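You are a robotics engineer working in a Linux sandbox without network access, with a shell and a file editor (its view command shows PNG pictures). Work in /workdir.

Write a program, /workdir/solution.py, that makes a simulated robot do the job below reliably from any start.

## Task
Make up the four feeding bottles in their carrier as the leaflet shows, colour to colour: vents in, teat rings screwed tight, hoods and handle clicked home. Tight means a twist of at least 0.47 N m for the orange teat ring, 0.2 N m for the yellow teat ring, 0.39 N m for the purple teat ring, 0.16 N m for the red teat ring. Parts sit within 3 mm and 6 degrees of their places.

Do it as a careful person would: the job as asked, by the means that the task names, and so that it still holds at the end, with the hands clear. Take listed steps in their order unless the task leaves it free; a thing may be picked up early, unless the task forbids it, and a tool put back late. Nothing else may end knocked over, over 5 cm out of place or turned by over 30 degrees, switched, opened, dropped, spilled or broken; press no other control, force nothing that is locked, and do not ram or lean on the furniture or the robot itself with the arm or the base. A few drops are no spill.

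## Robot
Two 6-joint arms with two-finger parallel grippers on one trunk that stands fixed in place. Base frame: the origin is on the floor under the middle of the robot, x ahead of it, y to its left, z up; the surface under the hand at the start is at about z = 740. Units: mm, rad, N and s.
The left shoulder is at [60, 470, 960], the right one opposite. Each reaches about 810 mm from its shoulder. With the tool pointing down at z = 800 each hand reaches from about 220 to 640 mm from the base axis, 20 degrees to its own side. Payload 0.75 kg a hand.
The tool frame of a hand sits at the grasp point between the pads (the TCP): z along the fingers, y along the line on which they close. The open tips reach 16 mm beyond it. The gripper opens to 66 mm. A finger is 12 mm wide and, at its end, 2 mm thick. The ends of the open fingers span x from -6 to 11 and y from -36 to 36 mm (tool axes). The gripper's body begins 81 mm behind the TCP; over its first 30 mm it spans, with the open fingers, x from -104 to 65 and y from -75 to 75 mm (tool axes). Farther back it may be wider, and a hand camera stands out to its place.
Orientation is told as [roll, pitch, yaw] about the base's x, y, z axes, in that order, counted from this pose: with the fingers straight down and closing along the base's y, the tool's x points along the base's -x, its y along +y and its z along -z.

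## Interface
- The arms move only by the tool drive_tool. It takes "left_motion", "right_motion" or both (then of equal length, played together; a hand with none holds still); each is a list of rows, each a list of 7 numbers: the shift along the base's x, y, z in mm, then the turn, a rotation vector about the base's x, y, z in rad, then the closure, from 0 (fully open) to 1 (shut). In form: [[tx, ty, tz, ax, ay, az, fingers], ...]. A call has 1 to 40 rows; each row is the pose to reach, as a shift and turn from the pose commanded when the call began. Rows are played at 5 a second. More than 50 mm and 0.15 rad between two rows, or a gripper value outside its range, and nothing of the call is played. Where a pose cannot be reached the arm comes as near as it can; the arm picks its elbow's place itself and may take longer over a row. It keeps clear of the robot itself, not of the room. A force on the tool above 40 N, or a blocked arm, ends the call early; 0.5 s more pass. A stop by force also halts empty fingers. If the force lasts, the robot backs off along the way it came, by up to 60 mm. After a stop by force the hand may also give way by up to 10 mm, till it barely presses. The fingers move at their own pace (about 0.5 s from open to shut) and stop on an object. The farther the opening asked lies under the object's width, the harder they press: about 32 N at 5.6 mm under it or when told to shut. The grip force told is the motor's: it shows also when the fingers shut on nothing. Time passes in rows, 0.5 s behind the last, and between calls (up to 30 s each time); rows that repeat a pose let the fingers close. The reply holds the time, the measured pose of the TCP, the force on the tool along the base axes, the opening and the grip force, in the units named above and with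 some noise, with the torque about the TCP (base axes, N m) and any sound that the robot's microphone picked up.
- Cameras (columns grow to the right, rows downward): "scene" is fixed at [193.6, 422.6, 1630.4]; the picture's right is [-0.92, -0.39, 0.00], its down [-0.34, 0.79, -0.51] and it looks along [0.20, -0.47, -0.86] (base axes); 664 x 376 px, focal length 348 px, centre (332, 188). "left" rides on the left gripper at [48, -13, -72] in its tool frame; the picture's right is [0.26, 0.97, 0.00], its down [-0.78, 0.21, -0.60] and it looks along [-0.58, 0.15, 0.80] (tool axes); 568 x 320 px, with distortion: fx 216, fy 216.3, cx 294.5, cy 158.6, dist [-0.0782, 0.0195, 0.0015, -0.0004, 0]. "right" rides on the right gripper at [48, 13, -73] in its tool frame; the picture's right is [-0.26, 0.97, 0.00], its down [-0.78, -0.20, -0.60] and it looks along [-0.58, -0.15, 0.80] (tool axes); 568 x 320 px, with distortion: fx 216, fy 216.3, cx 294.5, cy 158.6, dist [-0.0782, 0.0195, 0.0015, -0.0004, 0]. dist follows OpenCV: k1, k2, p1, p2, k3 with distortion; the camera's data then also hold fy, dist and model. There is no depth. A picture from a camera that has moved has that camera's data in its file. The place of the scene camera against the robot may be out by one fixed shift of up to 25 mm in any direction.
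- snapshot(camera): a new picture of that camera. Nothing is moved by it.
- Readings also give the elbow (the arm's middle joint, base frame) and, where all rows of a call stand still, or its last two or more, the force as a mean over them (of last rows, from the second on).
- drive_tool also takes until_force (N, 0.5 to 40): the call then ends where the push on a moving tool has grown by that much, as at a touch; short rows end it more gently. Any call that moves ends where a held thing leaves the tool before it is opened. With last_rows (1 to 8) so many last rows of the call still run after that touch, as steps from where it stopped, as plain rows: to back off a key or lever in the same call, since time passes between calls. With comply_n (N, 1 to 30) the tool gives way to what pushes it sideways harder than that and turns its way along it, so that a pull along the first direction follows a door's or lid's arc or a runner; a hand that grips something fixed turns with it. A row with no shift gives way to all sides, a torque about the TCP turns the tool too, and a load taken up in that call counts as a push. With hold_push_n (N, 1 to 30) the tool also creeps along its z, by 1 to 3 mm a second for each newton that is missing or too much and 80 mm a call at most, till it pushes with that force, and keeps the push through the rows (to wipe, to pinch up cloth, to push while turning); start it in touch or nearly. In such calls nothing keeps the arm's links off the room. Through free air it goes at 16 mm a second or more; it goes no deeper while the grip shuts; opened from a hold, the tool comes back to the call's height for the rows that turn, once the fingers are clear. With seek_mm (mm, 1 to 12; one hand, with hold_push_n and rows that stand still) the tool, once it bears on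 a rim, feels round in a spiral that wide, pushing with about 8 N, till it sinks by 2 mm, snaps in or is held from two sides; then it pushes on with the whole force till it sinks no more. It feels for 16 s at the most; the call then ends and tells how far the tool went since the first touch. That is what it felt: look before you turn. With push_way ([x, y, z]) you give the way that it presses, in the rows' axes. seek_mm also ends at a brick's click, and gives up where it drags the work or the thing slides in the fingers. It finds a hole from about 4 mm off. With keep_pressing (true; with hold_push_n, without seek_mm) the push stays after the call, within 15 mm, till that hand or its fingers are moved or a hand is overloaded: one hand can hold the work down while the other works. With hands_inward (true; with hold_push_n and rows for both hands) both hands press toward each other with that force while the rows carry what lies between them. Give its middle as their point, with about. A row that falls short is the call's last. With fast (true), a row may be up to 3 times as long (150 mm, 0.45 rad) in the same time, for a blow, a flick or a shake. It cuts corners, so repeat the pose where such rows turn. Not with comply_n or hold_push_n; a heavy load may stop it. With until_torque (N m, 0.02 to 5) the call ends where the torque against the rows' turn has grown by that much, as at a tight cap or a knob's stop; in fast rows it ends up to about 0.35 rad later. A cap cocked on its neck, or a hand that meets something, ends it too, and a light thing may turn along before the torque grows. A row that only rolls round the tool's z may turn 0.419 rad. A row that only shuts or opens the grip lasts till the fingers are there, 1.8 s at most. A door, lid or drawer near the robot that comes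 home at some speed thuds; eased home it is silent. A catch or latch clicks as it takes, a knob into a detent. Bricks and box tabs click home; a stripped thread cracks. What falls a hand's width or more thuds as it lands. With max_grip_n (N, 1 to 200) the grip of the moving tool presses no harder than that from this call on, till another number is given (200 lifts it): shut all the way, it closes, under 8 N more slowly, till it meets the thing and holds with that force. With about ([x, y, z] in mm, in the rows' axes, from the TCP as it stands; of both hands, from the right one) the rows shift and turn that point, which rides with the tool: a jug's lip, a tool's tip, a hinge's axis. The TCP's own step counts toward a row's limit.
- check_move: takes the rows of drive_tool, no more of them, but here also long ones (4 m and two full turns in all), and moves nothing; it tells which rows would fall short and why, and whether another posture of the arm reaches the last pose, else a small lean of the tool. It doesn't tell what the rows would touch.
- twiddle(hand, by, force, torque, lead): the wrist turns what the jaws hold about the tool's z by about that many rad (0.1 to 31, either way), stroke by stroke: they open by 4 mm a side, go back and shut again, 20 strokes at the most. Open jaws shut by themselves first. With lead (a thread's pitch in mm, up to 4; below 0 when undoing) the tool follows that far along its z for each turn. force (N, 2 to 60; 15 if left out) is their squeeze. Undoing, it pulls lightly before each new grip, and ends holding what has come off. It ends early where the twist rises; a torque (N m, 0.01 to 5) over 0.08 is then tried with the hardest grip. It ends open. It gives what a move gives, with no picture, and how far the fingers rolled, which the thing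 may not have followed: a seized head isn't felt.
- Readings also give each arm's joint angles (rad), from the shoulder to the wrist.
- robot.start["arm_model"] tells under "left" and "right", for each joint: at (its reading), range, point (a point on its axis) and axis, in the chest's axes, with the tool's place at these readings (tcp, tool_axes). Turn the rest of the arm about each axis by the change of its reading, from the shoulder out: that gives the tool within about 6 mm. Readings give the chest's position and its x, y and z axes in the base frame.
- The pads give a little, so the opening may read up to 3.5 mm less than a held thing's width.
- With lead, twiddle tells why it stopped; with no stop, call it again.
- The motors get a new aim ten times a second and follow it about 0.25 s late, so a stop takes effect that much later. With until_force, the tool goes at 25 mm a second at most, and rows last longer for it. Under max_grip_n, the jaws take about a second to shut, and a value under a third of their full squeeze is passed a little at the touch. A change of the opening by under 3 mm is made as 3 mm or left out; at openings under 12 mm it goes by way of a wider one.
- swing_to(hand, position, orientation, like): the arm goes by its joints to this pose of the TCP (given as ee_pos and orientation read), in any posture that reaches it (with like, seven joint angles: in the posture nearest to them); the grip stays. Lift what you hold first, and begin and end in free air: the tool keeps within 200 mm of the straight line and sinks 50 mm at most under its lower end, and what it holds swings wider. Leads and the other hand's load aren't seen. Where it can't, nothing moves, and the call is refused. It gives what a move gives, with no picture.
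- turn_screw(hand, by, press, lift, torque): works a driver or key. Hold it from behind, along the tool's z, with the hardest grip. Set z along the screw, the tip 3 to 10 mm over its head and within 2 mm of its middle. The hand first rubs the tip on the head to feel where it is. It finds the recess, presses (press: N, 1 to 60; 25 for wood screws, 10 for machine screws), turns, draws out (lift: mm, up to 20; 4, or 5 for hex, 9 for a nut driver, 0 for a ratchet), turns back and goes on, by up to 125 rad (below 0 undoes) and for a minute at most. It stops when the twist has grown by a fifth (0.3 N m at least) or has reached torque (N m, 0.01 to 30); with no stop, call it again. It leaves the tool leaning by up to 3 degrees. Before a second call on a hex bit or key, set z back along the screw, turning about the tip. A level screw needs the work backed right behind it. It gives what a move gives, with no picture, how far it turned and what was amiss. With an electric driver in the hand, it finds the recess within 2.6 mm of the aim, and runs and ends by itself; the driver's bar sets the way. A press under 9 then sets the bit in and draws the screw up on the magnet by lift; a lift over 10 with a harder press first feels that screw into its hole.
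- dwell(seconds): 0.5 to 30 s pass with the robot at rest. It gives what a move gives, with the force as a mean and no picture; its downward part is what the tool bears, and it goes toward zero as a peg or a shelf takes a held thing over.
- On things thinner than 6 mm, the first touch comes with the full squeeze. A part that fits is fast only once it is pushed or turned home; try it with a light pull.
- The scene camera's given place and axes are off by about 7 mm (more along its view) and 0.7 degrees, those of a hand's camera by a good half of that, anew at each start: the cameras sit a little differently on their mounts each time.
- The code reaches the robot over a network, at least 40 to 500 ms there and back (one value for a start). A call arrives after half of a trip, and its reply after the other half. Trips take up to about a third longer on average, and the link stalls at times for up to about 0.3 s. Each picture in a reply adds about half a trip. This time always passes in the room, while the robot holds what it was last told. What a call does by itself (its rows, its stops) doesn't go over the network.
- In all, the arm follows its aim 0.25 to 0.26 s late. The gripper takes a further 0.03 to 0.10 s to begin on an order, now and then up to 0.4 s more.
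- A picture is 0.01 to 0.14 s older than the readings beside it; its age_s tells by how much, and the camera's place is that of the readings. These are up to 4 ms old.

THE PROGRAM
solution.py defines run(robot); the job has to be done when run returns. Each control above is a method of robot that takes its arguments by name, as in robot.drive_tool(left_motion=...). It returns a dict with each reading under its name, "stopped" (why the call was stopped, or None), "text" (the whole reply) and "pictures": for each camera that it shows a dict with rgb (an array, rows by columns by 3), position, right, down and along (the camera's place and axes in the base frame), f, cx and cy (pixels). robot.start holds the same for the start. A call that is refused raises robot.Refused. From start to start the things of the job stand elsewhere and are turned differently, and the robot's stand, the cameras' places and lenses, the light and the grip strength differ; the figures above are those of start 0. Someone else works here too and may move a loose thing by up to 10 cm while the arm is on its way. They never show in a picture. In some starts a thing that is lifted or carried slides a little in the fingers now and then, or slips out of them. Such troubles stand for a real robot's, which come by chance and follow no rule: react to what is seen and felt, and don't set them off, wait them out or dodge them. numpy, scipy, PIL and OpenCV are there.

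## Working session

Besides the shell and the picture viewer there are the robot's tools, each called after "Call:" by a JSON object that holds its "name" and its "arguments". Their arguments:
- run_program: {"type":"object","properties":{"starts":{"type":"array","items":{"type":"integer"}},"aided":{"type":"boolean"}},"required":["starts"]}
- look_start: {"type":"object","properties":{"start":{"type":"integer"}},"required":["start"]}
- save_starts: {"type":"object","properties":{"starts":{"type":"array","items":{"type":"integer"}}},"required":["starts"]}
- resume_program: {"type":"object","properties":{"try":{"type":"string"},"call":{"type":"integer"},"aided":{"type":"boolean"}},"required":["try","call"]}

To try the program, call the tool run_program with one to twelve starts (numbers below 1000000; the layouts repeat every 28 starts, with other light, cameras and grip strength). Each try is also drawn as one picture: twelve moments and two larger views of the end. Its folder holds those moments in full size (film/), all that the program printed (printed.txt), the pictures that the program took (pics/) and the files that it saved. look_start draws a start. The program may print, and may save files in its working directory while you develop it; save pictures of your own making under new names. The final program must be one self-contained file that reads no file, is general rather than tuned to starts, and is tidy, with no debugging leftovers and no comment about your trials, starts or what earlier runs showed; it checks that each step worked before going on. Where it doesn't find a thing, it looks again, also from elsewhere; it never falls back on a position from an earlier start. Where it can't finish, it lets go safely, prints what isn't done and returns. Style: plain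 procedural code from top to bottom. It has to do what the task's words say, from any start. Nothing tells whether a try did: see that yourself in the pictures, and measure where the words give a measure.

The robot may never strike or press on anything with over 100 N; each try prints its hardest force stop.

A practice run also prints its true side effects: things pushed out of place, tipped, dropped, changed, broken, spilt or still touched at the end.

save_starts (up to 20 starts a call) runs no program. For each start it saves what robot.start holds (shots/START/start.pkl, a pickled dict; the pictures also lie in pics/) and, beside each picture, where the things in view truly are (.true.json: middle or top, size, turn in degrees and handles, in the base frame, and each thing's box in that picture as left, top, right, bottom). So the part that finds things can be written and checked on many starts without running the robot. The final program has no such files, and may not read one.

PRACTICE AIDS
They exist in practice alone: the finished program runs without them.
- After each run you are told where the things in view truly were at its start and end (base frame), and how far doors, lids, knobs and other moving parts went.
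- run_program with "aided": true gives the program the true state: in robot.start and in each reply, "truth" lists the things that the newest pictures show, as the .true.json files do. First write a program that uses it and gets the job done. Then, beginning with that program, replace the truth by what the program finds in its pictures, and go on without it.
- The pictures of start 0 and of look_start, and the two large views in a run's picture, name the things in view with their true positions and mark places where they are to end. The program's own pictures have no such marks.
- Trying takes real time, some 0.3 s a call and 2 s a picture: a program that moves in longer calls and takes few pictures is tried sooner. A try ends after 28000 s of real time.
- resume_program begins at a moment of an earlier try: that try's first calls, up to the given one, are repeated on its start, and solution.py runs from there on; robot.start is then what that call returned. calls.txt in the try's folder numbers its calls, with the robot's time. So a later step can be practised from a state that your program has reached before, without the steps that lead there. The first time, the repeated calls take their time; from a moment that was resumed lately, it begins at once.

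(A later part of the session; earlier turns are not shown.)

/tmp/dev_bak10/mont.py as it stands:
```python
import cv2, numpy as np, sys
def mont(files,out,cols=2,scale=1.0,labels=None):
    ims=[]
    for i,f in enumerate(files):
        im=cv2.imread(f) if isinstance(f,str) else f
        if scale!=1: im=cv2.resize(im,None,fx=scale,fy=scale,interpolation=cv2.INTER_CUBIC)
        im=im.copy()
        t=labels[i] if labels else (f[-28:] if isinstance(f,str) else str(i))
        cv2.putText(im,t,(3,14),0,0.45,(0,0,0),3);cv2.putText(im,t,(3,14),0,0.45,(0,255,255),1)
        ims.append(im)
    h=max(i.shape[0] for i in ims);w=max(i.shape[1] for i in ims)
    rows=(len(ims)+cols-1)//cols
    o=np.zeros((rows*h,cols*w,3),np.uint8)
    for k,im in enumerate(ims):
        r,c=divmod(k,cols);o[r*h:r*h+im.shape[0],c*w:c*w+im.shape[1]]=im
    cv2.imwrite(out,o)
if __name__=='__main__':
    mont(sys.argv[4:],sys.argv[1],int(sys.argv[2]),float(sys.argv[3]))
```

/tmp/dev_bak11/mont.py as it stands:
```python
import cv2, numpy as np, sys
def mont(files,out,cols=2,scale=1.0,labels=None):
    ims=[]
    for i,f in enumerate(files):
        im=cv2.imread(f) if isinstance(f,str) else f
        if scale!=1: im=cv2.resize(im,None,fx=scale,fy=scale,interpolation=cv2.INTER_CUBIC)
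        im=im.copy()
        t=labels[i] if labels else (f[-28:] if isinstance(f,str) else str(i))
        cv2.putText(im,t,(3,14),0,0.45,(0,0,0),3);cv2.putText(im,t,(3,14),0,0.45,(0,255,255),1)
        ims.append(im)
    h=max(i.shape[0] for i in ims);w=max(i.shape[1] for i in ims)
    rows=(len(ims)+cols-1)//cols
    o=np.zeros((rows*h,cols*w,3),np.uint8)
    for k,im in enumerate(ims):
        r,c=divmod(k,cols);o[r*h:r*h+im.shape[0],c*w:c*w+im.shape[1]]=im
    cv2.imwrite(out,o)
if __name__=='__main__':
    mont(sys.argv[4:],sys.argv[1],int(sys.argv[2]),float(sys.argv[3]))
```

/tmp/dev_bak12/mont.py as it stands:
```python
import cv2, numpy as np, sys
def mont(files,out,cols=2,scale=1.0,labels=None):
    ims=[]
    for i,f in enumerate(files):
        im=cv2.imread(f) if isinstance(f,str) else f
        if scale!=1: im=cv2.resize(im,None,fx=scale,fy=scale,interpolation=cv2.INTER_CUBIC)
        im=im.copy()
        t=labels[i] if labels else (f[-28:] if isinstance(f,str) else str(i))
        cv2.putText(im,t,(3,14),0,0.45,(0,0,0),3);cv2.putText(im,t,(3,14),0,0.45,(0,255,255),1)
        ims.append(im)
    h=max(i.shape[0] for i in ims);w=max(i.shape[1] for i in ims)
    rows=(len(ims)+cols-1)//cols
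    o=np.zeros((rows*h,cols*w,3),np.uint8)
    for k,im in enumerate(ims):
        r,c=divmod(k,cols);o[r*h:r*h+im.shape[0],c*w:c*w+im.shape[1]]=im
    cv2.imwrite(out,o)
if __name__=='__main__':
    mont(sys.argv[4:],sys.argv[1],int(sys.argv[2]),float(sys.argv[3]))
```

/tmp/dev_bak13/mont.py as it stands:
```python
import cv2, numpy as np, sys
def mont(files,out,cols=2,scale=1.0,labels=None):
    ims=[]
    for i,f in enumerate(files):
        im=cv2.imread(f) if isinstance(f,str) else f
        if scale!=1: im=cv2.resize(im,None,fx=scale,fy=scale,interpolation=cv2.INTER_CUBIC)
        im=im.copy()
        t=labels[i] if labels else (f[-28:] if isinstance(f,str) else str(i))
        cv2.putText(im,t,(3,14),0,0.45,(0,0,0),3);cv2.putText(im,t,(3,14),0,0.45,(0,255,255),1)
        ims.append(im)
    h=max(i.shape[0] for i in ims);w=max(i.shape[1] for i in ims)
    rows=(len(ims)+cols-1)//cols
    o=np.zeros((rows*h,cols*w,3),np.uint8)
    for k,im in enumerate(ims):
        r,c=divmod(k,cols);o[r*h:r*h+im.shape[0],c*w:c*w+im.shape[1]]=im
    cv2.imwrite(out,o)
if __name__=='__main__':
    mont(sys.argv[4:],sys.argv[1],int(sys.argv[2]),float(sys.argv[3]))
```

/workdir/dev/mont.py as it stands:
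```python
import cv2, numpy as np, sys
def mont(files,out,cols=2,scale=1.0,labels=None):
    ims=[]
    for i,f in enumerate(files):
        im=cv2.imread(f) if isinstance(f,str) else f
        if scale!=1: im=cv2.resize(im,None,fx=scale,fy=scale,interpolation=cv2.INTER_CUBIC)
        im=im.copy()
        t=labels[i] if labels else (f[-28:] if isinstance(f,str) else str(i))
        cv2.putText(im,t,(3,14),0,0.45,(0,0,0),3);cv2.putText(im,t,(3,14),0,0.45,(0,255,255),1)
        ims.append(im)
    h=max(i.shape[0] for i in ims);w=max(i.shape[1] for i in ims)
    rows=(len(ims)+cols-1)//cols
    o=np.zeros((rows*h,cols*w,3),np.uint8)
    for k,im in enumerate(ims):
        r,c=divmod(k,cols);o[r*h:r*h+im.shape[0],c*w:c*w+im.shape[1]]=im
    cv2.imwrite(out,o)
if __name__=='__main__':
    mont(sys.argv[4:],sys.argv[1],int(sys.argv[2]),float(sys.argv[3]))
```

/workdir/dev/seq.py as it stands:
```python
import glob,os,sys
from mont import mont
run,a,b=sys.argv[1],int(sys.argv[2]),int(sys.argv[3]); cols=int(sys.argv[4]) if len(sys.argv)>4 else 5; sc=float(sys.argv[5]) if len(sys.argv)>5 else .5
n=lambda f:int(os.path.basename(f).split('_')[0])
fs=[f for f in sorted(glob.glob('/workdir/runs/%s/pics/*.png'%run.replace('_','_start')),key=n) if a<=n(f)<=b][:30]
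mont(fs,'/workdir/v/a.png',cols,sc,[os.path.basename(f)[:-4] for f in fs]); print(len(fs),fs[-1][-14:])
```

View /workdir/v/e.png

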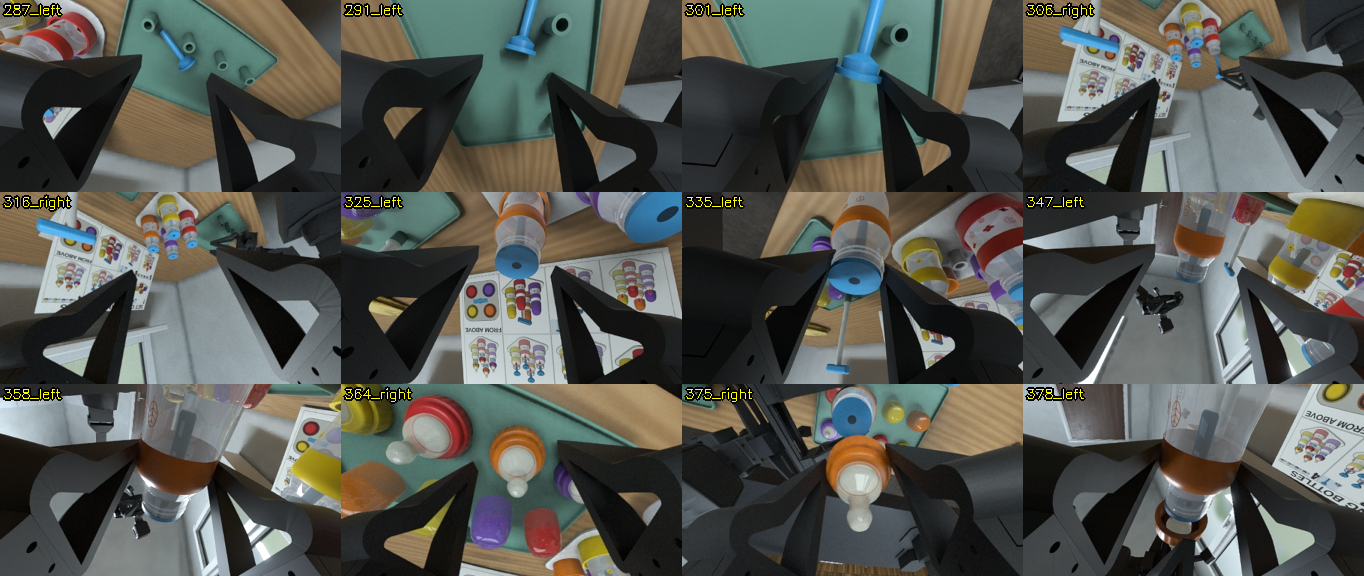

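View /workdir/v/b.png

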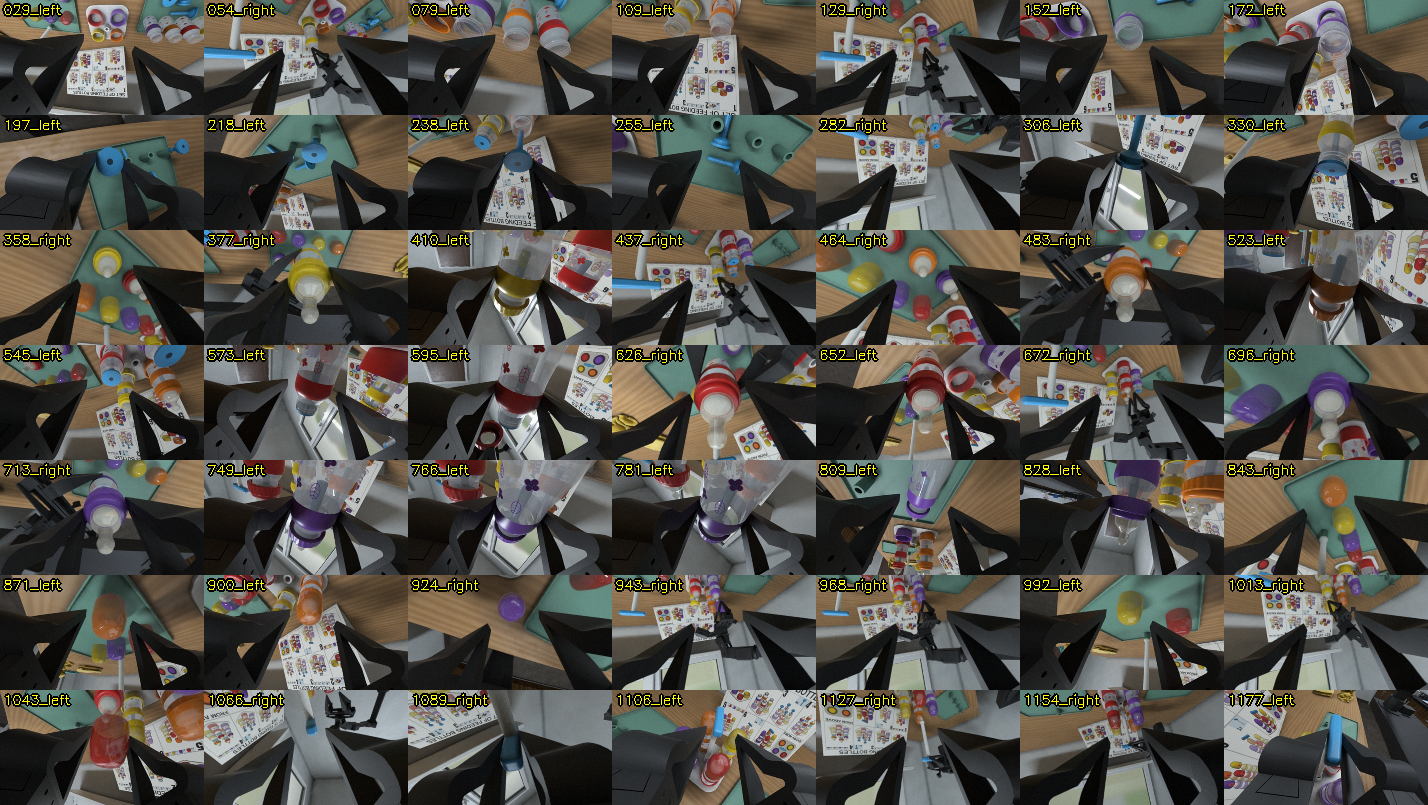

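```bash
cd /workdir/dev; python3 seq.py 046_227 0 0 >/dev/null 2>&1; python3 seq.py 049_246 700 840 6 0.42; grep -n "" /workdir/runs/049_start246/calls.txt | sed -n '645,740p' | awk '{printf "%s:%s ", $2, substr($4,1,2)}'
```

```text
30 s/809_left.png
939.2:dr 944.6:dr 944.7:sn 945.1:sn 947.0:dr 947.1:sn 949.0:sn 950.4:dr 951.4:dr 952.4:dr 953.4:dr 954.9:dr 956.3:dr 956.4:sn 956.7:sn 958.0:dr 959.0:dr 960.0:dr 961.0:dr 962.0:dr 963.6:dr 964.8:dr 969.5:dr 973.1:dr 976.8:dr 977.9:dr 978.9:dr 979.0:sn 979.2:sn 983.0:dr 983.0:sn 984.4:dr 985.3:dr 986.3:dr 988.3:dr 997.3:dr 998.5:dr 999.6:dr 1000.8:dr 1002.0:dr 1003.2:dr 1005.0:dr 1006.4:dr 1006.5:sn 1006.9:sn 1008.6:dr 1011.0:dr 1015.9:dr 1018.6:dr 1018.6:sn 1019.1:sn 1021.1:dr 1021.2:sn 1026.1:dr 1026.2:sn 1027.6:dr 1028.6:dr 1029.6:dr 1029.6:sn 1030.0:sn 1031.3:dr 1032.3:dr 1033.3:dr 1034.7:dr 1036.1:dr 1037.5:dr 1037.5:sn 1038.2:sn 1042.8:dr 1042.9:sn 1047.6:dr 1047.7:sn 1049.3:dr 1050.3:dr 1051.3:dr 1051.4:sn 1052.1:sn 1053.8:dr 1054.8:dr 1055.8:dr 1055.9:sn 1056.3:sn 1057.7:dr 1058.7:dr 1059.7:dr 1061.0:dr 1062.4:dr 1063.8:dr 1063.9:sn 1064.3:sn 1065.6:dr 1066.6:dr 1067.6:dr 1069.0:dr 1070.3:dr 1071.7:dr 
```

View /workdir/v/a.png

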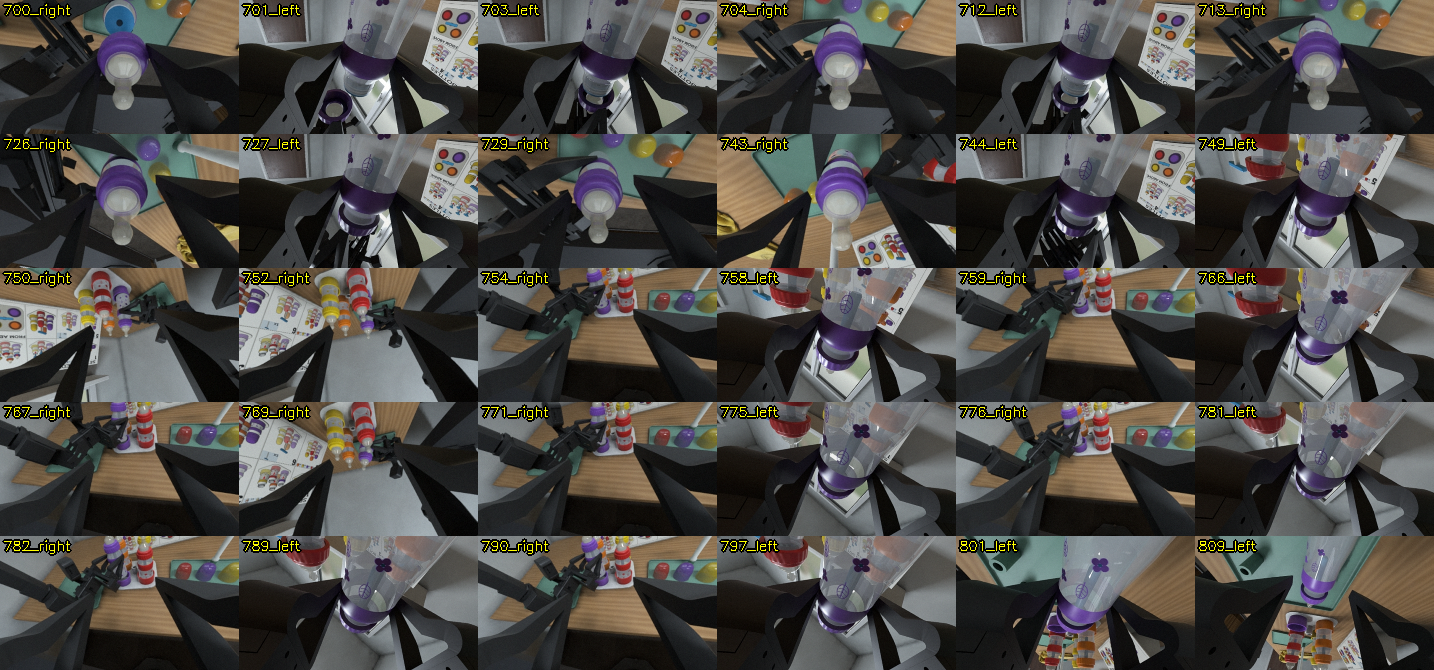

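Call:
{"name": "run_program", "arguments": {"starts": [248,249,250,251,252,253,254,255,256,257,258,259], "aided": false}}

```text
start 248: the program ran to its end; ended at 1608 s after 876 calls; force stops 0; side effects: none; picture: runs/050_start248/film.png
truly, at the start (base frame, mm): bottle carrier middle [357.0, 116.0, 758.0], turned 170.0 degrees; orange banded bottle middle [430.0, 355.0, 800.0], turned -85.0 degrees; vent tube middle [331.0, 494.0, 755.0], turned -99.0 degrees; yellow banded bottle middle [418.0, 486.0, 800.0], turned -85.0 degrees; vent tube middle [296.0, 408.0, 755.0], turned 1.0 degrees; purple banded bottle middle [436.0, 289.0, 800.0], turned -85.0 degrees; vent tube middle [357.0, 347.0, 755.0], turned 10.0 degrees; red banded bottle middle [424.0, 420.0, 800.0], turned -85.0 degrees; vent tube middle [331.0, 280.0, 781.0], turned 95.0 degrees; orange teat ring middle [315.0, -134.0, 772.0], turned 90.0 degrees; orange hood middle [401.0, -265.0, 768.0], turned 90.0 degrees; yellow teat ring middle [317.0, -266.0, 772.0], turned 90.0 degrees; yellow hood middle [400.0, -199.0, 768.0], turned 90.0 degrees; purple teat ring middle [315.0, -68.0, 772.0], turned 90.0 degrees; purple hood middle [399.0, -133.0, 768.0], turned 90.0 degrees; red teat ring middle [316.0, -200.0, 772.0], turned 90.0 degrees
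truly, at the end (base frame, mm): bottle carrier middle [358.0, 116.0, 758.0], turned 170.0 degrees; orange banded bottle middle [395.0, 65.0, 802.0], turned -121.0 degrees; yellow banded bottle middle [306.0, 81.0, 802.0], turned -145.0 degrees; purple banded bottle middle [409.0, 152.0, 802.0], turned -102.0 degrees; vent tube middle [410.0, 151.0, 825.0], turned -75.0 degrees; red banded bottle middle [323.0, 168.0, 802.0], turned -130.0 degrees; vent tube middle [395.0, 66.0, 825.0], turned 80.0 degrees; orange teat ring middle [395.0, 65.0, 874.0], turned 63.0 degrees; orange hood middle [395.0, 65.0, 884.0], turned -132.0 degrees; yellow teat ring middle [306.0, 81.0, 874.0], turned 65.0 degrees; yellow hood middle [306.0, 81.0, 883.0], turned 71.0 degrees; purple teat ring middle [409.0, 152.0, 874.0], turned 73.0 degrees; purple hood middle [409.0, 152.0, 884.0], turned 23.0 degrees; red teat ring middle [323.0, 168.0, 874.0], turned 81.0 degrees; red hood middle [323.0, 168.0, 883.0], turned 101.0 degrees; carrier handle middle [358.0, 116.0, 849.0], turned -10.0 degrees

start 249: the program ran to its end; ended at 1276 s after 921 calls; force stops 0; side effects: none; picture: runs/050_start249/film.png
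truly, at the start (base frame, mm): bottle carrier middle [428.0, -18.0, 758.0], turned -82.0 degrees; orange banded bottle middle [481.0, 211.0, 800.0], turned -97.0 degrees; vent tube middle [412.0, 363.0, 755.0], turned 44.0 degrees; yellow banded bottle middle [497.0, 342.0, 800.0], turned -97.0 degrees; vent tube middle [404.0, 318.0, 755.0], turned -90.0 degrees; purple banded bottle middle [473.0, 146.0, 800.0], turned -97.0 degrees; vent tube middle [337.0, 211.0, 755.0], turned 165.0 degrees; red banded bottle middle [489.0, 277.0, 800.0], turned -97.0 degrees; vent tube middle [368.0, 159.0, 781.0], turned 83.0 degrees; orange teat ring middle [345.0, -269.0, 772.0], turned 90.0 degrees; orange hood middle [428.0, -401.0, 768.0], turned 90.0 degrees; yellow teat ring middle [344.0, -401.0, 772.0], turned 90.0 degrees; yellow hood middle [429.0, -335.0, 768.0], turned 90.0 degrees; purple teat ring middle [345.0, -203.0, 772.0], turned 90.0 degrees; purple hood middle [429.0, -269.0, 768.0], turned 90.0 degrees; red teat ring middle [345.0, -335.0, 772.0], turned 90.0 degrees
truly, at the end (base frame, mm): bottle carrier middle [431.0, -19.0, 758.0], turned -83.0 degrees; orange banded bottle middle [469.0, 31.0, 802.0], turned -88.0 degrees; vent tube middle [468.0, 32.0, 825.0], turned 51.0 degrees; yellow banded bottle middle [483.0, -57.0, 802.0], turned -60.0 degrees; vent tube middle [390.0, -70.0, 825.0], turned 108.0 degrees; purple banded bottle middle [380.0, 18.0, 802.0], turned -114.0 degrees; vent tube middle [380.0, 17.0, 825.0], turned 21.0 degrees; red banded bottle middle [391.0, -69.0, 802.0], turned -55.0 degrees; vent tube middle [483.0, -56.0, 825.0], turned -23.0 degrees; orange teat ring middle [469.0, 31.0, 874.0], turned 50.0 degrees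; orange hood middle [469.0, 31.0, 883.0], turned 27.0 degrees; yellow teat ring middle [483.0, -57.0, 874.0], turned 78.0 degrees; yellow hood middle [483.0, -57.0, 883.0], turned 91.0 degrees; purple teat ring middle [380.0, 18.0, 874.0], turned 44.0 degrees; purple hood middle [380.0, 18.0, 884.0], turned -164.0 degrees; red teat ring middle [391.0, -69.0, 874.0], turned 90.0 degrees

start 250: the program ran to its end; ended at 1407 s after 936 calls; force stops 0; side effects: none; picture: runs/050_start250/film.png
truly, at the start (base frame, mm): bottle carrier middle [417.0, 9.0, 758.0], turned -89.0 degrees; orange banded bottle middle [486.0, 242.0, 800.0], turned -87.0 degrees; vent tube middle [424.0, 248.0, 755.0], turned -8.0 degrees; yellow banded bottle middle [478.0, 374.0, 800.0], turned -87.0 degrees; vent tube middle [362.0, 240.0, 755.0], turned 34.0 degrees; purple banded bottle middle [490.0, 176.0, 800.0], turned -87.0 degrees; vent tube middle [328.0, 331.0, 757.0], turned -46.0 degrees; red banded bottle middle [482.0, 308.0, 800.0], turned -87.0 degrees; vent tube middle [385.0, 170.0, 781.0], turned 93.0 degrees; orange teat ring middle [341.0, -217.0, 772.0], turned 76.0 degrees; orange hood middle [392.0, -365.0, 768.0], turned 76.0 degrees; yellow teat ring middle [310.0, -345.0, 772.0], turned 76.0 degrees; yellow hood middle [407.0, -300.0, 768.0], turned 76.0 degrees; purple teat ring middle [356.0, -152.0, 772.0], turned 76.0 degrees; purple hood middle [423.0, -236.0, 768.0], turned 76.0 degrees; red teat ring middle [325.0, -281.0, 772.0], turned 76.0 degrees
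truly, at the end (base frame, mm): bottle carrier middle [414.0, 7.0, 758.0], turned -89.0 degrees; orange banded bottle middle [458.0, 52.0, 802.0], turned -93.0 degrees; vent tube middle [369.0, 50.0, 825.0], turned -19.0 degrees; yellow banded bottle middle [461.0, -37.0, 802.0], turned -134.0 degrees; vent tube middle [457.0, 51.0, 825.0], turned 15.0 degrees; purple banded bottle middle [368.0, 51.0, 802.0], turned -111.0 degrees; vent tube middle [370.0, -37.0, 825.0], turned 119.0 degrees; red banded bottle middle [371.0, -37.0, 802.0], turned -71.0 degrees; vent tube middle [462.0, -37.0, 825.0], turned 100.0 degrees; orange teat ring middle [458.0, 52.0, 874.0], turned 38.0 degrees; orange hood middle [458.0, 52.0, 883.0], turned 89.0 degrees; yellow teat ring middle [461.0, -37.0, 874.0], turned 58.0 degrees; yellow hood middle [461.0, -37.0, 883.0], turned 141.0 degrees; purple teat ring middle [368.0, 51.0, 874.0], turned 33.0 degrees; purple hood middle [368.0, 51.0, 883.0], turned -129.0 degrees; red teat ring middle [371.0, -37.0, 874.0], turned 104.0 degrees

start 251: the program ran to its end; ended at 1338 s after 878 calls; force stops 0; side effects: none; picture: runs/050_start251/film.png
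truly, at the start (base frame, mm): bottle carrier middle [545.0, 19.0, 758.0], turned -94.0 degrees; orange banded bottle middle [502.0, 240.0, 800.0], turned -92.0 degrees; vent tube middle [356.0, 366.0, 757.0], turned -83.0 degrees; yellow banded bottle middle [506.0, 372.0, 800.0], turned -92.0 degrees; vent tube middle [438.0, 326.0, 755.0], turned 19.0 degrees; purple banded bottle middle [499.0, 174.0, 800.0], turned -92.0 degrees; vent tube middle [353.0, 293.0, 757.0], turned -107.0 degrees; red banded bottle middle [504.0, 306.0, 800.0], turned -92.0 degrees; vent tube middle [395.0, 178.0, 781.0], turned 88.0 degrees; orange teat ring middle [453.0, -220.0, 772.0], turned 72.0 degrees; orange hood middle [491.0, -371.0, 768.0], turned 72.0 degrees; yellow teat ring middle [411.0, -345.0, 772.0], turned 72.0 degrees; yellow hood middle [512.0, -309.0, 768.0], turned 72.0 degrees; purple teat ring middle [474.0, -157.0, 772.0], turned 72.0 degrees; purple hood middle [533.0, -246.0, 768.0], turned 72.0 degrees; red teat ring middle [432.0, -282.0, 772.0], turned 72.0 degrees
truly, at the end (base frame, mm): bottle carrier middle [545.0, 20.0, 758.0], turned -95.0 degrees; orange banded bottle middle [595.0, 60.0, 802.0], turned 79.0 degrees; vent tube middle [495.0, -18.0, 825.0], turned 104.0 degrees; yellow banded bottle middle [586.0, -28.0, 802.0], turned -35.0 degrees; vent tube middle [586.0, -28.0, 825.0], turned 27.0 degrees; purple banded bottle middle [505.0, 70.0, 802.0], turned -105.0 degrees; vent tube middle [505.0, 69.0, 825.0], turned 27.0 degrees; red banded bottle middle [496.0, -19.0, 802.0], turned -58.0 degrees; vent tube middle [596.0, 59.0, 825.0], turned -74.0 degrees; orange teat ring middle [595.0, 60.0, 874.0], turned 159.0 degrees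; orange hood middle [595.0, 60.0, 884.0], turned 14.0 degrees; yellow teat ring middle [586.0, -28.0, 874.0], turned -32.0 degrees; yellow hood middle [586.0, -28.0, 883.0], turned 172.0 degrees; purple teat ring middle [505.0, 70.0, 874.0], turned 85.0 degrees; purple hood middle [505.0, 70.0, 883.0], turned 111.0 degrees; red teat ring middle [496.0, -19.0, 874.0], turned 120.0 degrees

start 252: the program ran to its end; ended at 1290 s after 888 calls; force stops 0; side effects: none; picture: runs/050_start252/film.png
truly, at the start (base frame, mm): bottle carrier middle [510.0, -38.0, 758.0], turned 93.0 degrees; orange banded bottle middle [488.0, 204.0, 800.0], turned -82.0 degrees; vent tube middle [339.0, 330.0, 759.0], turned 15.0 degrees; yellow banded bottle middle [470.0, 335.0, 800.0], turned -82.0 degrees; vent tube middle [420.0, 248.0, 755.0], turned -165.0 degrees; purple banded bottle middle [497.0, 139.0, 800.0], turned -82.0 degrees; vent tube middle [354.0, 238.0, 755.0], turned 27.0 degrees; red banded bottle middle [479.0, 270.0, 800.0], turned -82.0 degrees; vent tube middle [393.0, 124.0, 781.0], turned 98.0 degrees; orange teat ring middle [366.0, -306.0, 772.0], turned 105.0 degrees; orange hood middle [481.0, -412.0, 768.0], turned 105.0 degrees; yellow teat ring middle [400.0, -434.0, 772.0], turned 105.0 degrees; yellow hood middle [464.0, -348.0, 768.0], turned 105.0 degrees; purple teat ring middle [348.0, -242.0, 772.0], turned 105.0 degrees; purple hood middle [447.0, -284.0, 768.0], turned 105.0 degrees; red teat ring middle [383.0, -370.0, 772.0], turned 105.0 degrees
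truly, at the end (base frame, mm): bottle carrier middle [506.0, -36.0, 758.0], turned 93.0 degrees; orange banded bottle middle [464.0, -83.0, 802.0], turned -71.0 degrees; vent tube middle [460.0, 6.0, 825.0], turned 44.0 degrees; yellow banded bottle middle [460.0, 6.0, 802.0], turned -121.0 degrees; vent tube middle [549.0, 14.0, 825.0], turned 44.0 degrees; purple banded bottle middle [554.0, -80.0, 802.0], turned -170.0 degrees; vent tube middle [554.0, -79.0, 825.0], turned -4.0 degrees; red banded bottle middle [549.0, 13.0, 802.0], turned -150.0 degrees; vent tube middle [465.0, -83.0, 825.0], turned 166.0 degrees; orange teat ring middle [464.0, -83.0, 874.0], turned 129.0 degrees; orange hood middle [464.0, -83.0, 884.0], turned 178.0 degrees; yellow teat ring middle [460.0, 6.0, 874.0], turned 121.0 degrees; yellow hood middle [460.0, 6.0, 883.0], turned 77.0 degrees; purple teat ring middle [554.0, -80.0, 874.0], turned 58.0 degrees; purple hood middle [554.0, -80.0, 883.0], turned -175.0 degrees; red teat ring middle [549.0, 13.0, 874.0], turned 97.0 degrees

start 253: the program ran to its end; ended at 1428 s after 869 calls; force stops 0; side effects: none; picture: runs/050_start253/film.png
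truly, at the start (base frame, mm): bottle carrier middle [499.0, -36.0, 758.0], turned -90.0 degrees; orange banded bottle middle [480.0, 202.0, 800.0], turned -90.0 degrees; vent tube middle [300.0, 253.0, 753.0], turned 91.0 degrees; yellow banded bottle middle [465.0, 311.0, 800.0], turned 6.0 degrees; vent tube middle [427.0, 358.0, 756.0], turned -1.0 degrees; purple banded bottle middle [480.0, 136.0, 800.0], turned -90.0 degrees; vent tube middle [307.0, 185.0, 754.0], turned 68.0 degrees; red banded bottle middle [409.0, 204.0, 800.0], turned 9.0 degrees; vent tube middle [375.0, 136.0, 781.0], turned 90.0 degrees; orange teat ring middle [349.0, -317.0, 772.0], turned 108.0 degrees; orange hood middle [469.0, -417.0, 768.0], turned 108.0 degrees; yellow teat ring middle [389.0, -442.0, 772.0], turned 108.0 degrees; yellow hood middle [449.0, -354.0, 768.0], turned 108.0 degrees; purple teat ring middle [329.0, -254.0, 772.0], turned 108.0 degrees; purple hood middle [429.0, -291.0, 768.0], turned 108.0 degrees; red teat ring middle [369.0, -379.0, 772.0], turned 108.0 degrees
truly, at the end (base frame, mm): bottle carrier middle [498.0, -38.0, 758.0], turned -91.0 degrees; orange banded bottle middle [544.0, 8.0, 802.0], turned -78.0 degrees; vent tube middle [452.0, 9.0, 825.0], turned 67.0 degrees; yellow banded bottle middle [542.0, -82.0, 802.0], turned 8.0 degrees; vent tube middle [544.0, 7.0, 825.0], turned -122.0 degrees; purple banded bottle middle [453.0, 8.0, 802.0], turned -73.0 degrees; vent tube middle [454.0, -81.0, 825.0], turned 89.0 degrees; red banded bottle middle [454.0, -81.0, 802.0], turned 138.0 degrees; vent tube middle [542.0, -82.0, 825.0], turned 71.0 degrees; orange teat ring middle [544.0, 8.0, 874.0], turned 49.0 degrees; orange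 hood middle [544.0, 8.0, 884.0], turned 35.0 degrees; yellow teat ring middle [542.0, -82.0, 874.0], turned 118.0 degrees; yellow hood middle [542.0, -82.0, 883.0], turned 51.0 degrees; purple teat ring middle [453.0, 8.0, 874.0], turned 67.0 degrees; purple hood middle [453.0, 8.0, 883.0], turned -148.0 degrees; red teat ring middle [454.0, -81.0, 874.0], turned 102.0 degrees

start 254: the program ran to its end; ended at 1413 s after 936 calls; force stops 0; side effects: none; picture: runs/050_start254/film.png
truly, at the start (base frame, mm): bottle carrier middle [344.0, 133.0, 758.0], turned -98.0 degrees; orange banded bottle middle [419.0, 355.0, 800.0], turned -91.0 degrees; vent tube middle [294.0, 482.0, 755.0], turned 158.0 degrees; yellow banded bottle middle [420.0, 487.0, 800.0], turned -91.0 degrees; vent tube middle [353.0, 503.0, 759.0], turned 17.0 degrees; purple banded bottle middle [418.0, 289.0, 800.0], turned -91.0 degrees; vent tube middle [336.0, 360.0, 755.0], turned -31.0 degrees; red banded bottle middle [419.0, 421.0, 800.0], turned -91.0 degrees; vent tube middle [313.0, 291.0, 781.0], turned 89.0 degrees; orange teat ring middle [299.0, -101.0, 772.0], turned 86.0 degrees; orange hood middle [373.0, -239.0, 768.0], turned 86.0 degrees; yellow teat ring middle [289.0, -233.0, 772.0], turned 86.0 degrees; yellow hood middle [378.0, -173.0, 768.0], turned 86.0 degrees; purple teat ring middle [304.0, -35.0, 772.0], turned 86.0 degrees; purple hood middle [383.0, -108.0, 768.0], turned 86.0 degrees; red teat ring middle [294.0, -167.0, 772.0], turned 86.0 degrees
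truly, at the end (base frame, mm): bottle carrier middle [335.0, 145.0, 758.0], turned -103.0 degrees; orange banded bottle middle [390.0, 180.0, 802.0], turned -100.0 degrees; vent tube middle [300.0, 201.0, 825.0], turned 19.0 degrees; yellow banded bottle middle [369.0, 93.0, 802.0], turned -128.0 degrees; vent tube middle [390.0, 180.0, 825.0], turned 57.0 degrees; purple banded bottle middle [300.0, 200.0, 802.0], turned -108.0 degrees; vent tube middle [283.0, 109.0, 825.0], turned 19.0 degrees; red banded bottle middle [282.0, 110.0, 802.0], turned -115.0 degrees; vent tube middle [369.0, 94.0, 825.0], turned 99.0 degrees; orange teat ring middle [390.0, 180.0, 874.0], turned 64.0 degrees; orange hood middle [390.0, 180.0, 883.0], turned 110.0 degrees; yellow teat ring middle [369.0, 93.0, 874.0], turned 82.0 degrees; yellow hood middle [369.0, 93.0, 883.0], turned -177.0 degrees; purple teat ring middle [300.0, 200.0, 874.0], turned 95.0 degrees; purple hood middle [300.0, 200.0, 884.0], turned 69.0 degrees; red teat ring middle [282.0, 110.0, 874.0], turned 60.0 degrees

start 255: the program ran to its end; ended at 1222 s after 847 calls; force stops 0; side effects: none; picture: runs/050_start255/film.png
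truly, at the start (base frame, mm): bottle carrier middle [412.0, 12.0, 758.0], turned 173.0 degrees; orange banded bottle middle [482.0, 253.0, 800.0], turned -91.0 degrees; vent tube middle [386.0, 426.0, 757.0], turned -169.0 degrees; yellow banded bottle middle [484.0, 385.0, 800.0], turned -91.0 degrees; vent tube middle [378.0, 321.0, 781.0], turned 89.0 degrees; purple banded bottle middle [480.0, 187.0, 800.0], turned -91.0 degrees; vent tube middle [379.0, 283.0, 755.0], turned -81.0 degrees; red banded bottle middle [483.0, 319.0, 800.0], turned -91.0 degrees; vent tube middle [375.0, 189.0, 781.0], turned 89.0 degrees; orange teat ring middle [397.0, -240.0, 772.0], turned 83.0 degrees; orange hood middle [464.0, -381.0, 768.0], turned 83.0 degrees; yellow teat ring middle [381.0, -371.0, 772.0], turned 83.0 degrees; yellow hood middle [473.0, -316.0, 768.0], turned 83.0 degrees; purple teat ring middle [405.0, -174.0, 772.0], turned 83.0 degrees; purple hood middle [481.0, -250.0, 768.0], turned 83.0 degrees; red teat ring middle [389.0, -305.0, 772.0], turned 83.0 degrees
truly, at the end (base frame, mm): bottle carrier middle [410.0, 14.0, 758.0], turned 173.0 degrees; orange banded bottle middle [449.0, -34.0, 802.0], turned -85.0 degrees; vent tube middle [461.0, 53.0, 825.0], turned -10.0 degrees; yellow banded bottle middle [359.0, -25.0, 802.0], turned -90.0 degrees; vent tube middle [359.0, -24.0, 825.0], turned 80.0 degrees; purple banded bottle middle [461.0, 53.0, 802.0], turned -123.0 degrees; vent tube middle [373.0, 66.0, 825.0], turned 47.0 degrees; red banded bottle middle [373.0, 65.0, 802.0], turned -136.0 degrees; vent tube middle [448.0, -34.0, 825.0], turned 43.0 degrees; orange teat ring middle [449.0, -34.0, 874.0], turned 64.0 degrees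; orange hood middle [449.0, -34.0, 884.0], turned 61.0 degrees; yellow teat ring middle [359.0, -25.0, 874.0], turned 102.0 degrees; yellow hood middle [359.0, -25.0, 883.0], turned 71.0 degrees; purple teat ring middle [461.0, 53.0, 874.0], turned 2.0 degrees; purple hood middle [461.0, 53.0, 883.0], turned 156.0 degrees; red teat ring middle [373.0, 65.0, 874.0], turned 38.0 degrees

start 256: the program ran to its end; ended at 1630 s after 982 calls; force stops 0; side effects: none; picture: runs/050_start256/film.png
truly, at the start (base frame, mm): bottle carrier middle [506.0, -37.0, 758.0], turned -1.0 degrees; orange banded bottle middle [581.0, 225.0, 800.0], turned -91.0 degrees; vent tube middle [443.0, 377.0, 756.0], turned -74.0 degrees; yellow banded bottle middle [583.0, 357.0, 800.0], turned -91.0 degrees; vent tube middle [432.0, 317.0, 757.0], turned -69.0 degrees; purple banded bottle middle [581.0, 159.0, 800.0], turned -91.0 degrees; vent tube middle [441.0, 234.0, 756.0], turned -77.0 degrees; red banded bottle middle [582.0, 291.0, 800.0], turned -91.0 degrees; vent tube middle [476.0, 160.0, 781.0], turned 89.0 degrees; orange teat ring middle [461.0, -274.0, 772.0], turned 96.0 degrees; orange hood middle [558.0, -396.0, 768.0], turned 96.0 degrees; yellow teat ring middle [474.0, -405.0, 772.0], turned 96.0 degrees; yellow hood middle [551.0, -331.0, 768.0], turned 96.0 degrees; purple teat ring middle [454.0, -208.0, 772.0], turned 96.0 degrees; purple hood middle [544.0, -265.0, 768.0], turned 96.0 degrees; red teat ring middle [467.0, -339.0, 772.0], turned 96.0 degrees
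truly, at the end (base frame, mm): bottle carrier middle [503.0, -35.0, 758.0], turned 0.0 degrees; orange banded bottle middle [457.0, 10.0, 802.0], turned -127.0 degrees; vent tube middle [457.0, 10.0, 825.0], turned 44.0 degrees; yellow banded bottle middle [549.0, 13.0, 802.0], turned -79.0 degrees; vent tube middle [458.0, -81.0, 825.0], turned 94.0 degrees; purple banded bottle middle [459.0, -81.0, 802.0], turned -77.0 degrees; vent tube middle [548.0, 12.0, 825.0], turned 67.0 degrees; red banded bottle middle [549.0, -81.0, 802.0], turned -43.0 degrees; vent tube middle [550.0, -81.0, 825.0], turned 167.0 degrees; orange teat ring middle [457.0, 10.0, 874.0], turned 61.0 degrees; orange hood middle [457.0, 10.0, 884.0], turned 97.0 degrees; yellow teat ring middle [549.0, 13.0, 874.0], turned 130.0 degrees; yellow hood middle [549.0, 13.0, 883.0], turned 55.0 degrees; purple teat ring middle [459.0, -81.0, 874.0], turned 117.0 degrees; purple hood middle [459.0, -81.0, 884.0], turned 170.0 degrees; red teat ring middle [549.0, -81.0, 874.0], turned 67.0 degrees

start 257: the program ran to its end; ended at 1377 s after 936 calls; force stops 0; side effects: none; picture: runs/050_start257/film.png
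truly, at the start (base frame, mm): bottle carrier middle [528.0, 63.0, 758.0], turned -89.0 degrees; orange banded bottle middle [527.0, 308.0, 800.0], turned -92.0 degrees; vent tube middle [382.0, 414.0, 757.0], turned -86.0 degrees; yellow banded bottle middle [538.0, 452.0, 800.0], turned -77.0 degrees; vent tube middle [425.0, 377.0, 781.0], turned 88.0 degrees; purple banded bottle middle [525.0, 242.0, 800.0], turned -92.0 degrees; vent tube middle [422.0, 311.0, 781.0], turned 88.0 degrees; red banded bottle middle [530.0, 374.0, 800.0], turned -92.0 degrees; vent tube middle [420.0, 246.0, 781.0], turned 88.0 degrees; orange teat ring middle [440.0, -200.0, 772.0], turned 79.0 degrees; orange hood middle [498.0, -346.0, 768.0], turned 79.0 degrees; yellow teat ring middle [415.0, -330.0, 772.0], turned 79.0 degrees; yellow hood middle [510.0, -281.0, 768.0], turned 79.0 degrees; purple teat ring middle [452.0, -135.0, 772.0], turned 79.0 degrees; purple hood middle [522.0, -216.0, 768.0], turned 79.0 degrees; red teat ring middle [427.0, -265.0, 772.0], turned 79.0 degrees
truly, at the end (base frame, mm): bottle carrier middle [527.0, 64.0, 758.0], turned -88.0 degrees; orange banded bottle middle [572.0, 109.0, 802.0], turned -113.0 degrees; vent tube middle [480.0, 106.0, 825.0], turned 54.0 degrees; yellow banded bottle middle [573.0, 20.0, 802.0], turned -27.0 degrees; vent tube middle [574.0, 21.0, 825.0], turned -113.0 degrees; purple banded bottle middle [481.0, 107.0, 802.0], turned -108.0 degrees; vent tube middle [485.0, 18.0, 825.0], turned 111.0 degrees; red banded bottle middle [484.0, 18.0, 802.0], turned -124.0 degrees; vent tube middle [571.0, 109.0, 825.0], turned -61.0 degrees; orange teat ring middle [572.0, 109.0, 874.0], turned 34.0 degrees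; orange hood middle [572.0, 109.0, 884.0], turned 123.0 degrees; yellow teat ring middle [573.0, 20.0, 874.0], turned 84.0 degrees; yellow hood middle [573.0, 20.0, 883.0], turned 150.0 degrees; purple teat ring middle [481.0, 107.0, 874.0], turned 70.0 degrees; purple hood middle [481.0, 107.0, 883.0], turned -173.0 degrees; red teat ring middle [484.0, 18.0, 874.0], turned 65.0 degrees

start 258: the program ran to its end; ended at 1427 s after 870 calls; force stops 0; side effects: none; picture: runs/050_start258/film.png
truly, at the start (base frame, mm): bottle carrier middle [472.0, 4.0, 758.0], turned -81.0 degrees; orange banded bottle middle [527.0, 253.0, 800.0], turned -94.0 degrees; vent tube middle [393.0, 397.0, 756.0], turned -72.0 degrees; yellow banded bottle middle [537.0, 384.0, 800.0], turned -94.0 degrees; vent tube middle [383.0, 322.0, 757.0], turned -68.0 degrees; purple banded bottle middle [522.0, 187.0, 800.0], turned -94.0 degrees; vent tube middle [465.0, 325.0, 755.0], turned -33.0 degrees; red banded bottle middle [532.0, 319.0, 800.0], turned -94.0 degrees; vent tube middle [417.0, 195.0, 781.0], turned 86.0 degrees; orange teat ring middle [444.0, -232.0, 772.0], turned 73.0 degrees; orange hood middle [485.0, -383.0, 768.0], turned 73.0 degrees; yellow teat ring middle [405.0, -358.0, 772.0], turned 73.0 degrees; yellow hood middle [505.0, -320.0, 768.0], turned 73.0 degrees; purple teat ring middle [464.0, -169.0, 772.0], turned 73.0 degrees; purple hood middle [525.0, -257.0, 768.0], turned 73.0 degrees; red teat ring middle [425.0, -295.0, 772.0], turned 73.0 degrees
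truly, at the end (base frame, mm): bottle carrier middle [473.0, 7.0, 758.0], turned -81.0 degrees; orange banded bottle middle [509.0, 59.0, 802.0], turned -127.0 degrees; vent tube middle [508.0, 58.0, 825.0], turned 15.0 degrees; yellow banded bottle middle [525.0, -30.0, 802.0], turned -90.0 degrees; vent tube middle [435.0, -44.0, 825.0], turned 22.0 degrees; purple banded bottle middle [421.0, 46.0, 802.0], turned -115.0 degrees; vent tube middle [420.0, 46.0, 825.0], turned -13.0 degrees; red banded bottle middle [435.0, -43.0, 802.0], turned 174.0 degrees; vent tube middle [524.0, -31.0, 825.0], turned 93.0 degrees; orange teat ring middle [509.0, 59.0, 874.0], turned 33.0 degrees; orange hood middle [509.0, 59.0, 884.0], turned 124.0 degrees; yellow teat ring middle [525.0, -30.0, 874.0], turned 121.0 degrees; yellow hood middle [525.0, -30.0, 883.0], turned 40.0 degrees; purple teat ring middle [421.0, 46.0, 874.0], turned 71.0 degrees; purple hood middle [421.0, 46.0, 883.0], turned 180.0 degrees; red teat ring middle [435.0, -43.0, 874.0], turned 15.0 degrees

start 259: the program ran to its end; ended at 1390 s after 953 calls; force stops 0; side effects: none; picture: runs/050_start259/film.png
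truly, at the start (base frame, mm): bottle carrier middle [467.0, 46.0, 758.0], turned -88.0 degrees; orange banded bottle middle [493.0, 275.0, 800.0], turned -89.0 degrees; vent tube middle [419.0, 416.0, 755.0], turned 48.0 degrees; yellow banded bottle middle [491.0, 407.0, 800.0], turned -89.0 degrees; vent tube middle [315.0, 374.0, 753.0], turned 90.0 degrees; purple banded bottle middle [493.0, 209.0, 800.0], turned -89.0 degrees; vent tube middle [388.0, 274.0, 781.0], turned 91.0 degrees; red banded bottle middle [492.0, 341.0, 800.0], turned -89.0 degrees; vent tube middle [388.0, 208.0, 781.0], turned 91.0 degrees; orange teat ring middle [407.0, -210.0, 772.0], turned 70.0 degrees; orange hood middle [442.0, -362.0, 768.0], turned 70.0 degrees; yellow teat ring middle [363.0, -334.0, 772.0], turned 70.0 degrees; yellow hood middle [464.0, -300.0, 768.0], turned 70.0 degrees; purple teat ring middle [429.0, -148.0, 772.0], turned 70.0 degrees; purple hood middle [486.0, -238.0, 768.0], turned 70.0 degrees; red teat ring middle [385.0, -272.0, 772.0], turned 70.0 degrees
truly, at the end (base frame, mm): bottle carrier middle [467.0, 46.0, 758.0], turned -88.0 degrees; orange banded bottle middle [511.0, 92.0, 802.0], turned -117.0 degrees; vent tube middle [513.0, 2.0, 825.0], turned 24.0 degrees; yellow banded bottle middle [514.0, 2.0, 802.0], turned -94.0 degrees; vent tube middle [421.0, 90.0, 825.0], turned 57.0 degrees; purple banded bottle middle [421.0, 89.0, 802.0], turned -80.0 degrees; vent tube middle [512.0, 93.0, 825.0], turned 87.0 degrees; red banded bottle middle [425.0, -1.0, 802.0], turned -117.0 degrees; vent tube middle [425.0, -2.0, 825.0], turned 83.0 degrees; orange teat ring middle [511.0, 92.0, 874.0], turned 19.0 degrees; orange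 hood middle [511.0, 92.0, 884.0], turned 108.0 degrees; yellow teat ring middle [514.0, 2.0, 874.0], turned 73.0 degrees; yellow hood middle [514.0, 2.0, 883.0], turned 158.0 degrees; purple teat ring middle [421.0, 89.0, 874.0], turned 43.0 degrees; purple hood middle [421.0, 89.0, 884.0], turned -148.0 degrees; red teat ring middle [425.0, -1.0, 874.0], turned 51.0 degrees
```

```bash
cd /workdir/dev; cmp /workdir/solution.py /tmp/solution_clean_v2.py && echo same; cat ends.py; python3 ends.py 050; ls /workdir; cat seq.py
```

```text
same
# ends.py batch : zoom on the carrier in the last film frame (found by saturated colours)
import sys,glob,cv2,numpy as np
ims=[]
for d in sorted(glob.glob(f'/workdir/runs/{sys.argv[1]}_start*')):
    f=cv2.imread(sorted(glob.glob(d+'/film/*.png'))[-1]); big=cv2.imread(d+'/film.png')[619:981,:640]
    m=(big[...,0]>200)&(big[...,1]<70)&(big[...,2]>200)
    ys,xs=np.nonzero(m); 
    if len(xs): cx,cy=int(np.median(xs)),int(np.median(ys))+f.shape[0]-362
    else: cx,cy=320,200
    r=int(np.clip(np.percentile(np.abs(ys-np.median(ys)),95)*1.7,40,110)) if len(xs) else 150
    g=cv2.copyMakeBorder(f,r,r,r,r,0)[cy-15:cy+2*r-15,cx:cx+2*r]; im=cv2.resize(g,(320,320),interpolation=cv2.INTER_CUBIC)
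    im=(255*(im/255.)**.75).astype(np.uint8)
    cv2.putText(im,d.split('start')[1],(4,20),0,.7,(255,255,255),2); ims.append(im)
ims+=[ims[0]*0]*(-len(ims)%4)
cv2.imwrite('/workdir/v/a.png',np.vstack([np.hstack(ims[k:k+4]) for k in range(0,len(ims),4)]))
__pycache__
dev
pics
runs
shots
solution.py
start0
v
import glob,os,sys
from mont import mont
run,a,b=sys.argv[1],int(sys.argv[2]),int(sys.argv[3]); cols=int(sys.argv[4]) if len(sys.argv)>4 else 5; sc=float(sys.argv[5]) if len(sys.argv)>5 else .5
n=lambda f:int(os.path.basename(f).split('_')[0])
fs=[f for f in sorted(glob.glob('/workdir/runs/%s/pics/*.png'%run.replace('_','_start')),key=n) if a<=n(f)<=b][:30]
mont(fs,'/workdir/v/a.png',cols,sc,[os.path.basename(f)[:-4] for f in fs]); print(len(fs),fs[-1][-14:])
```

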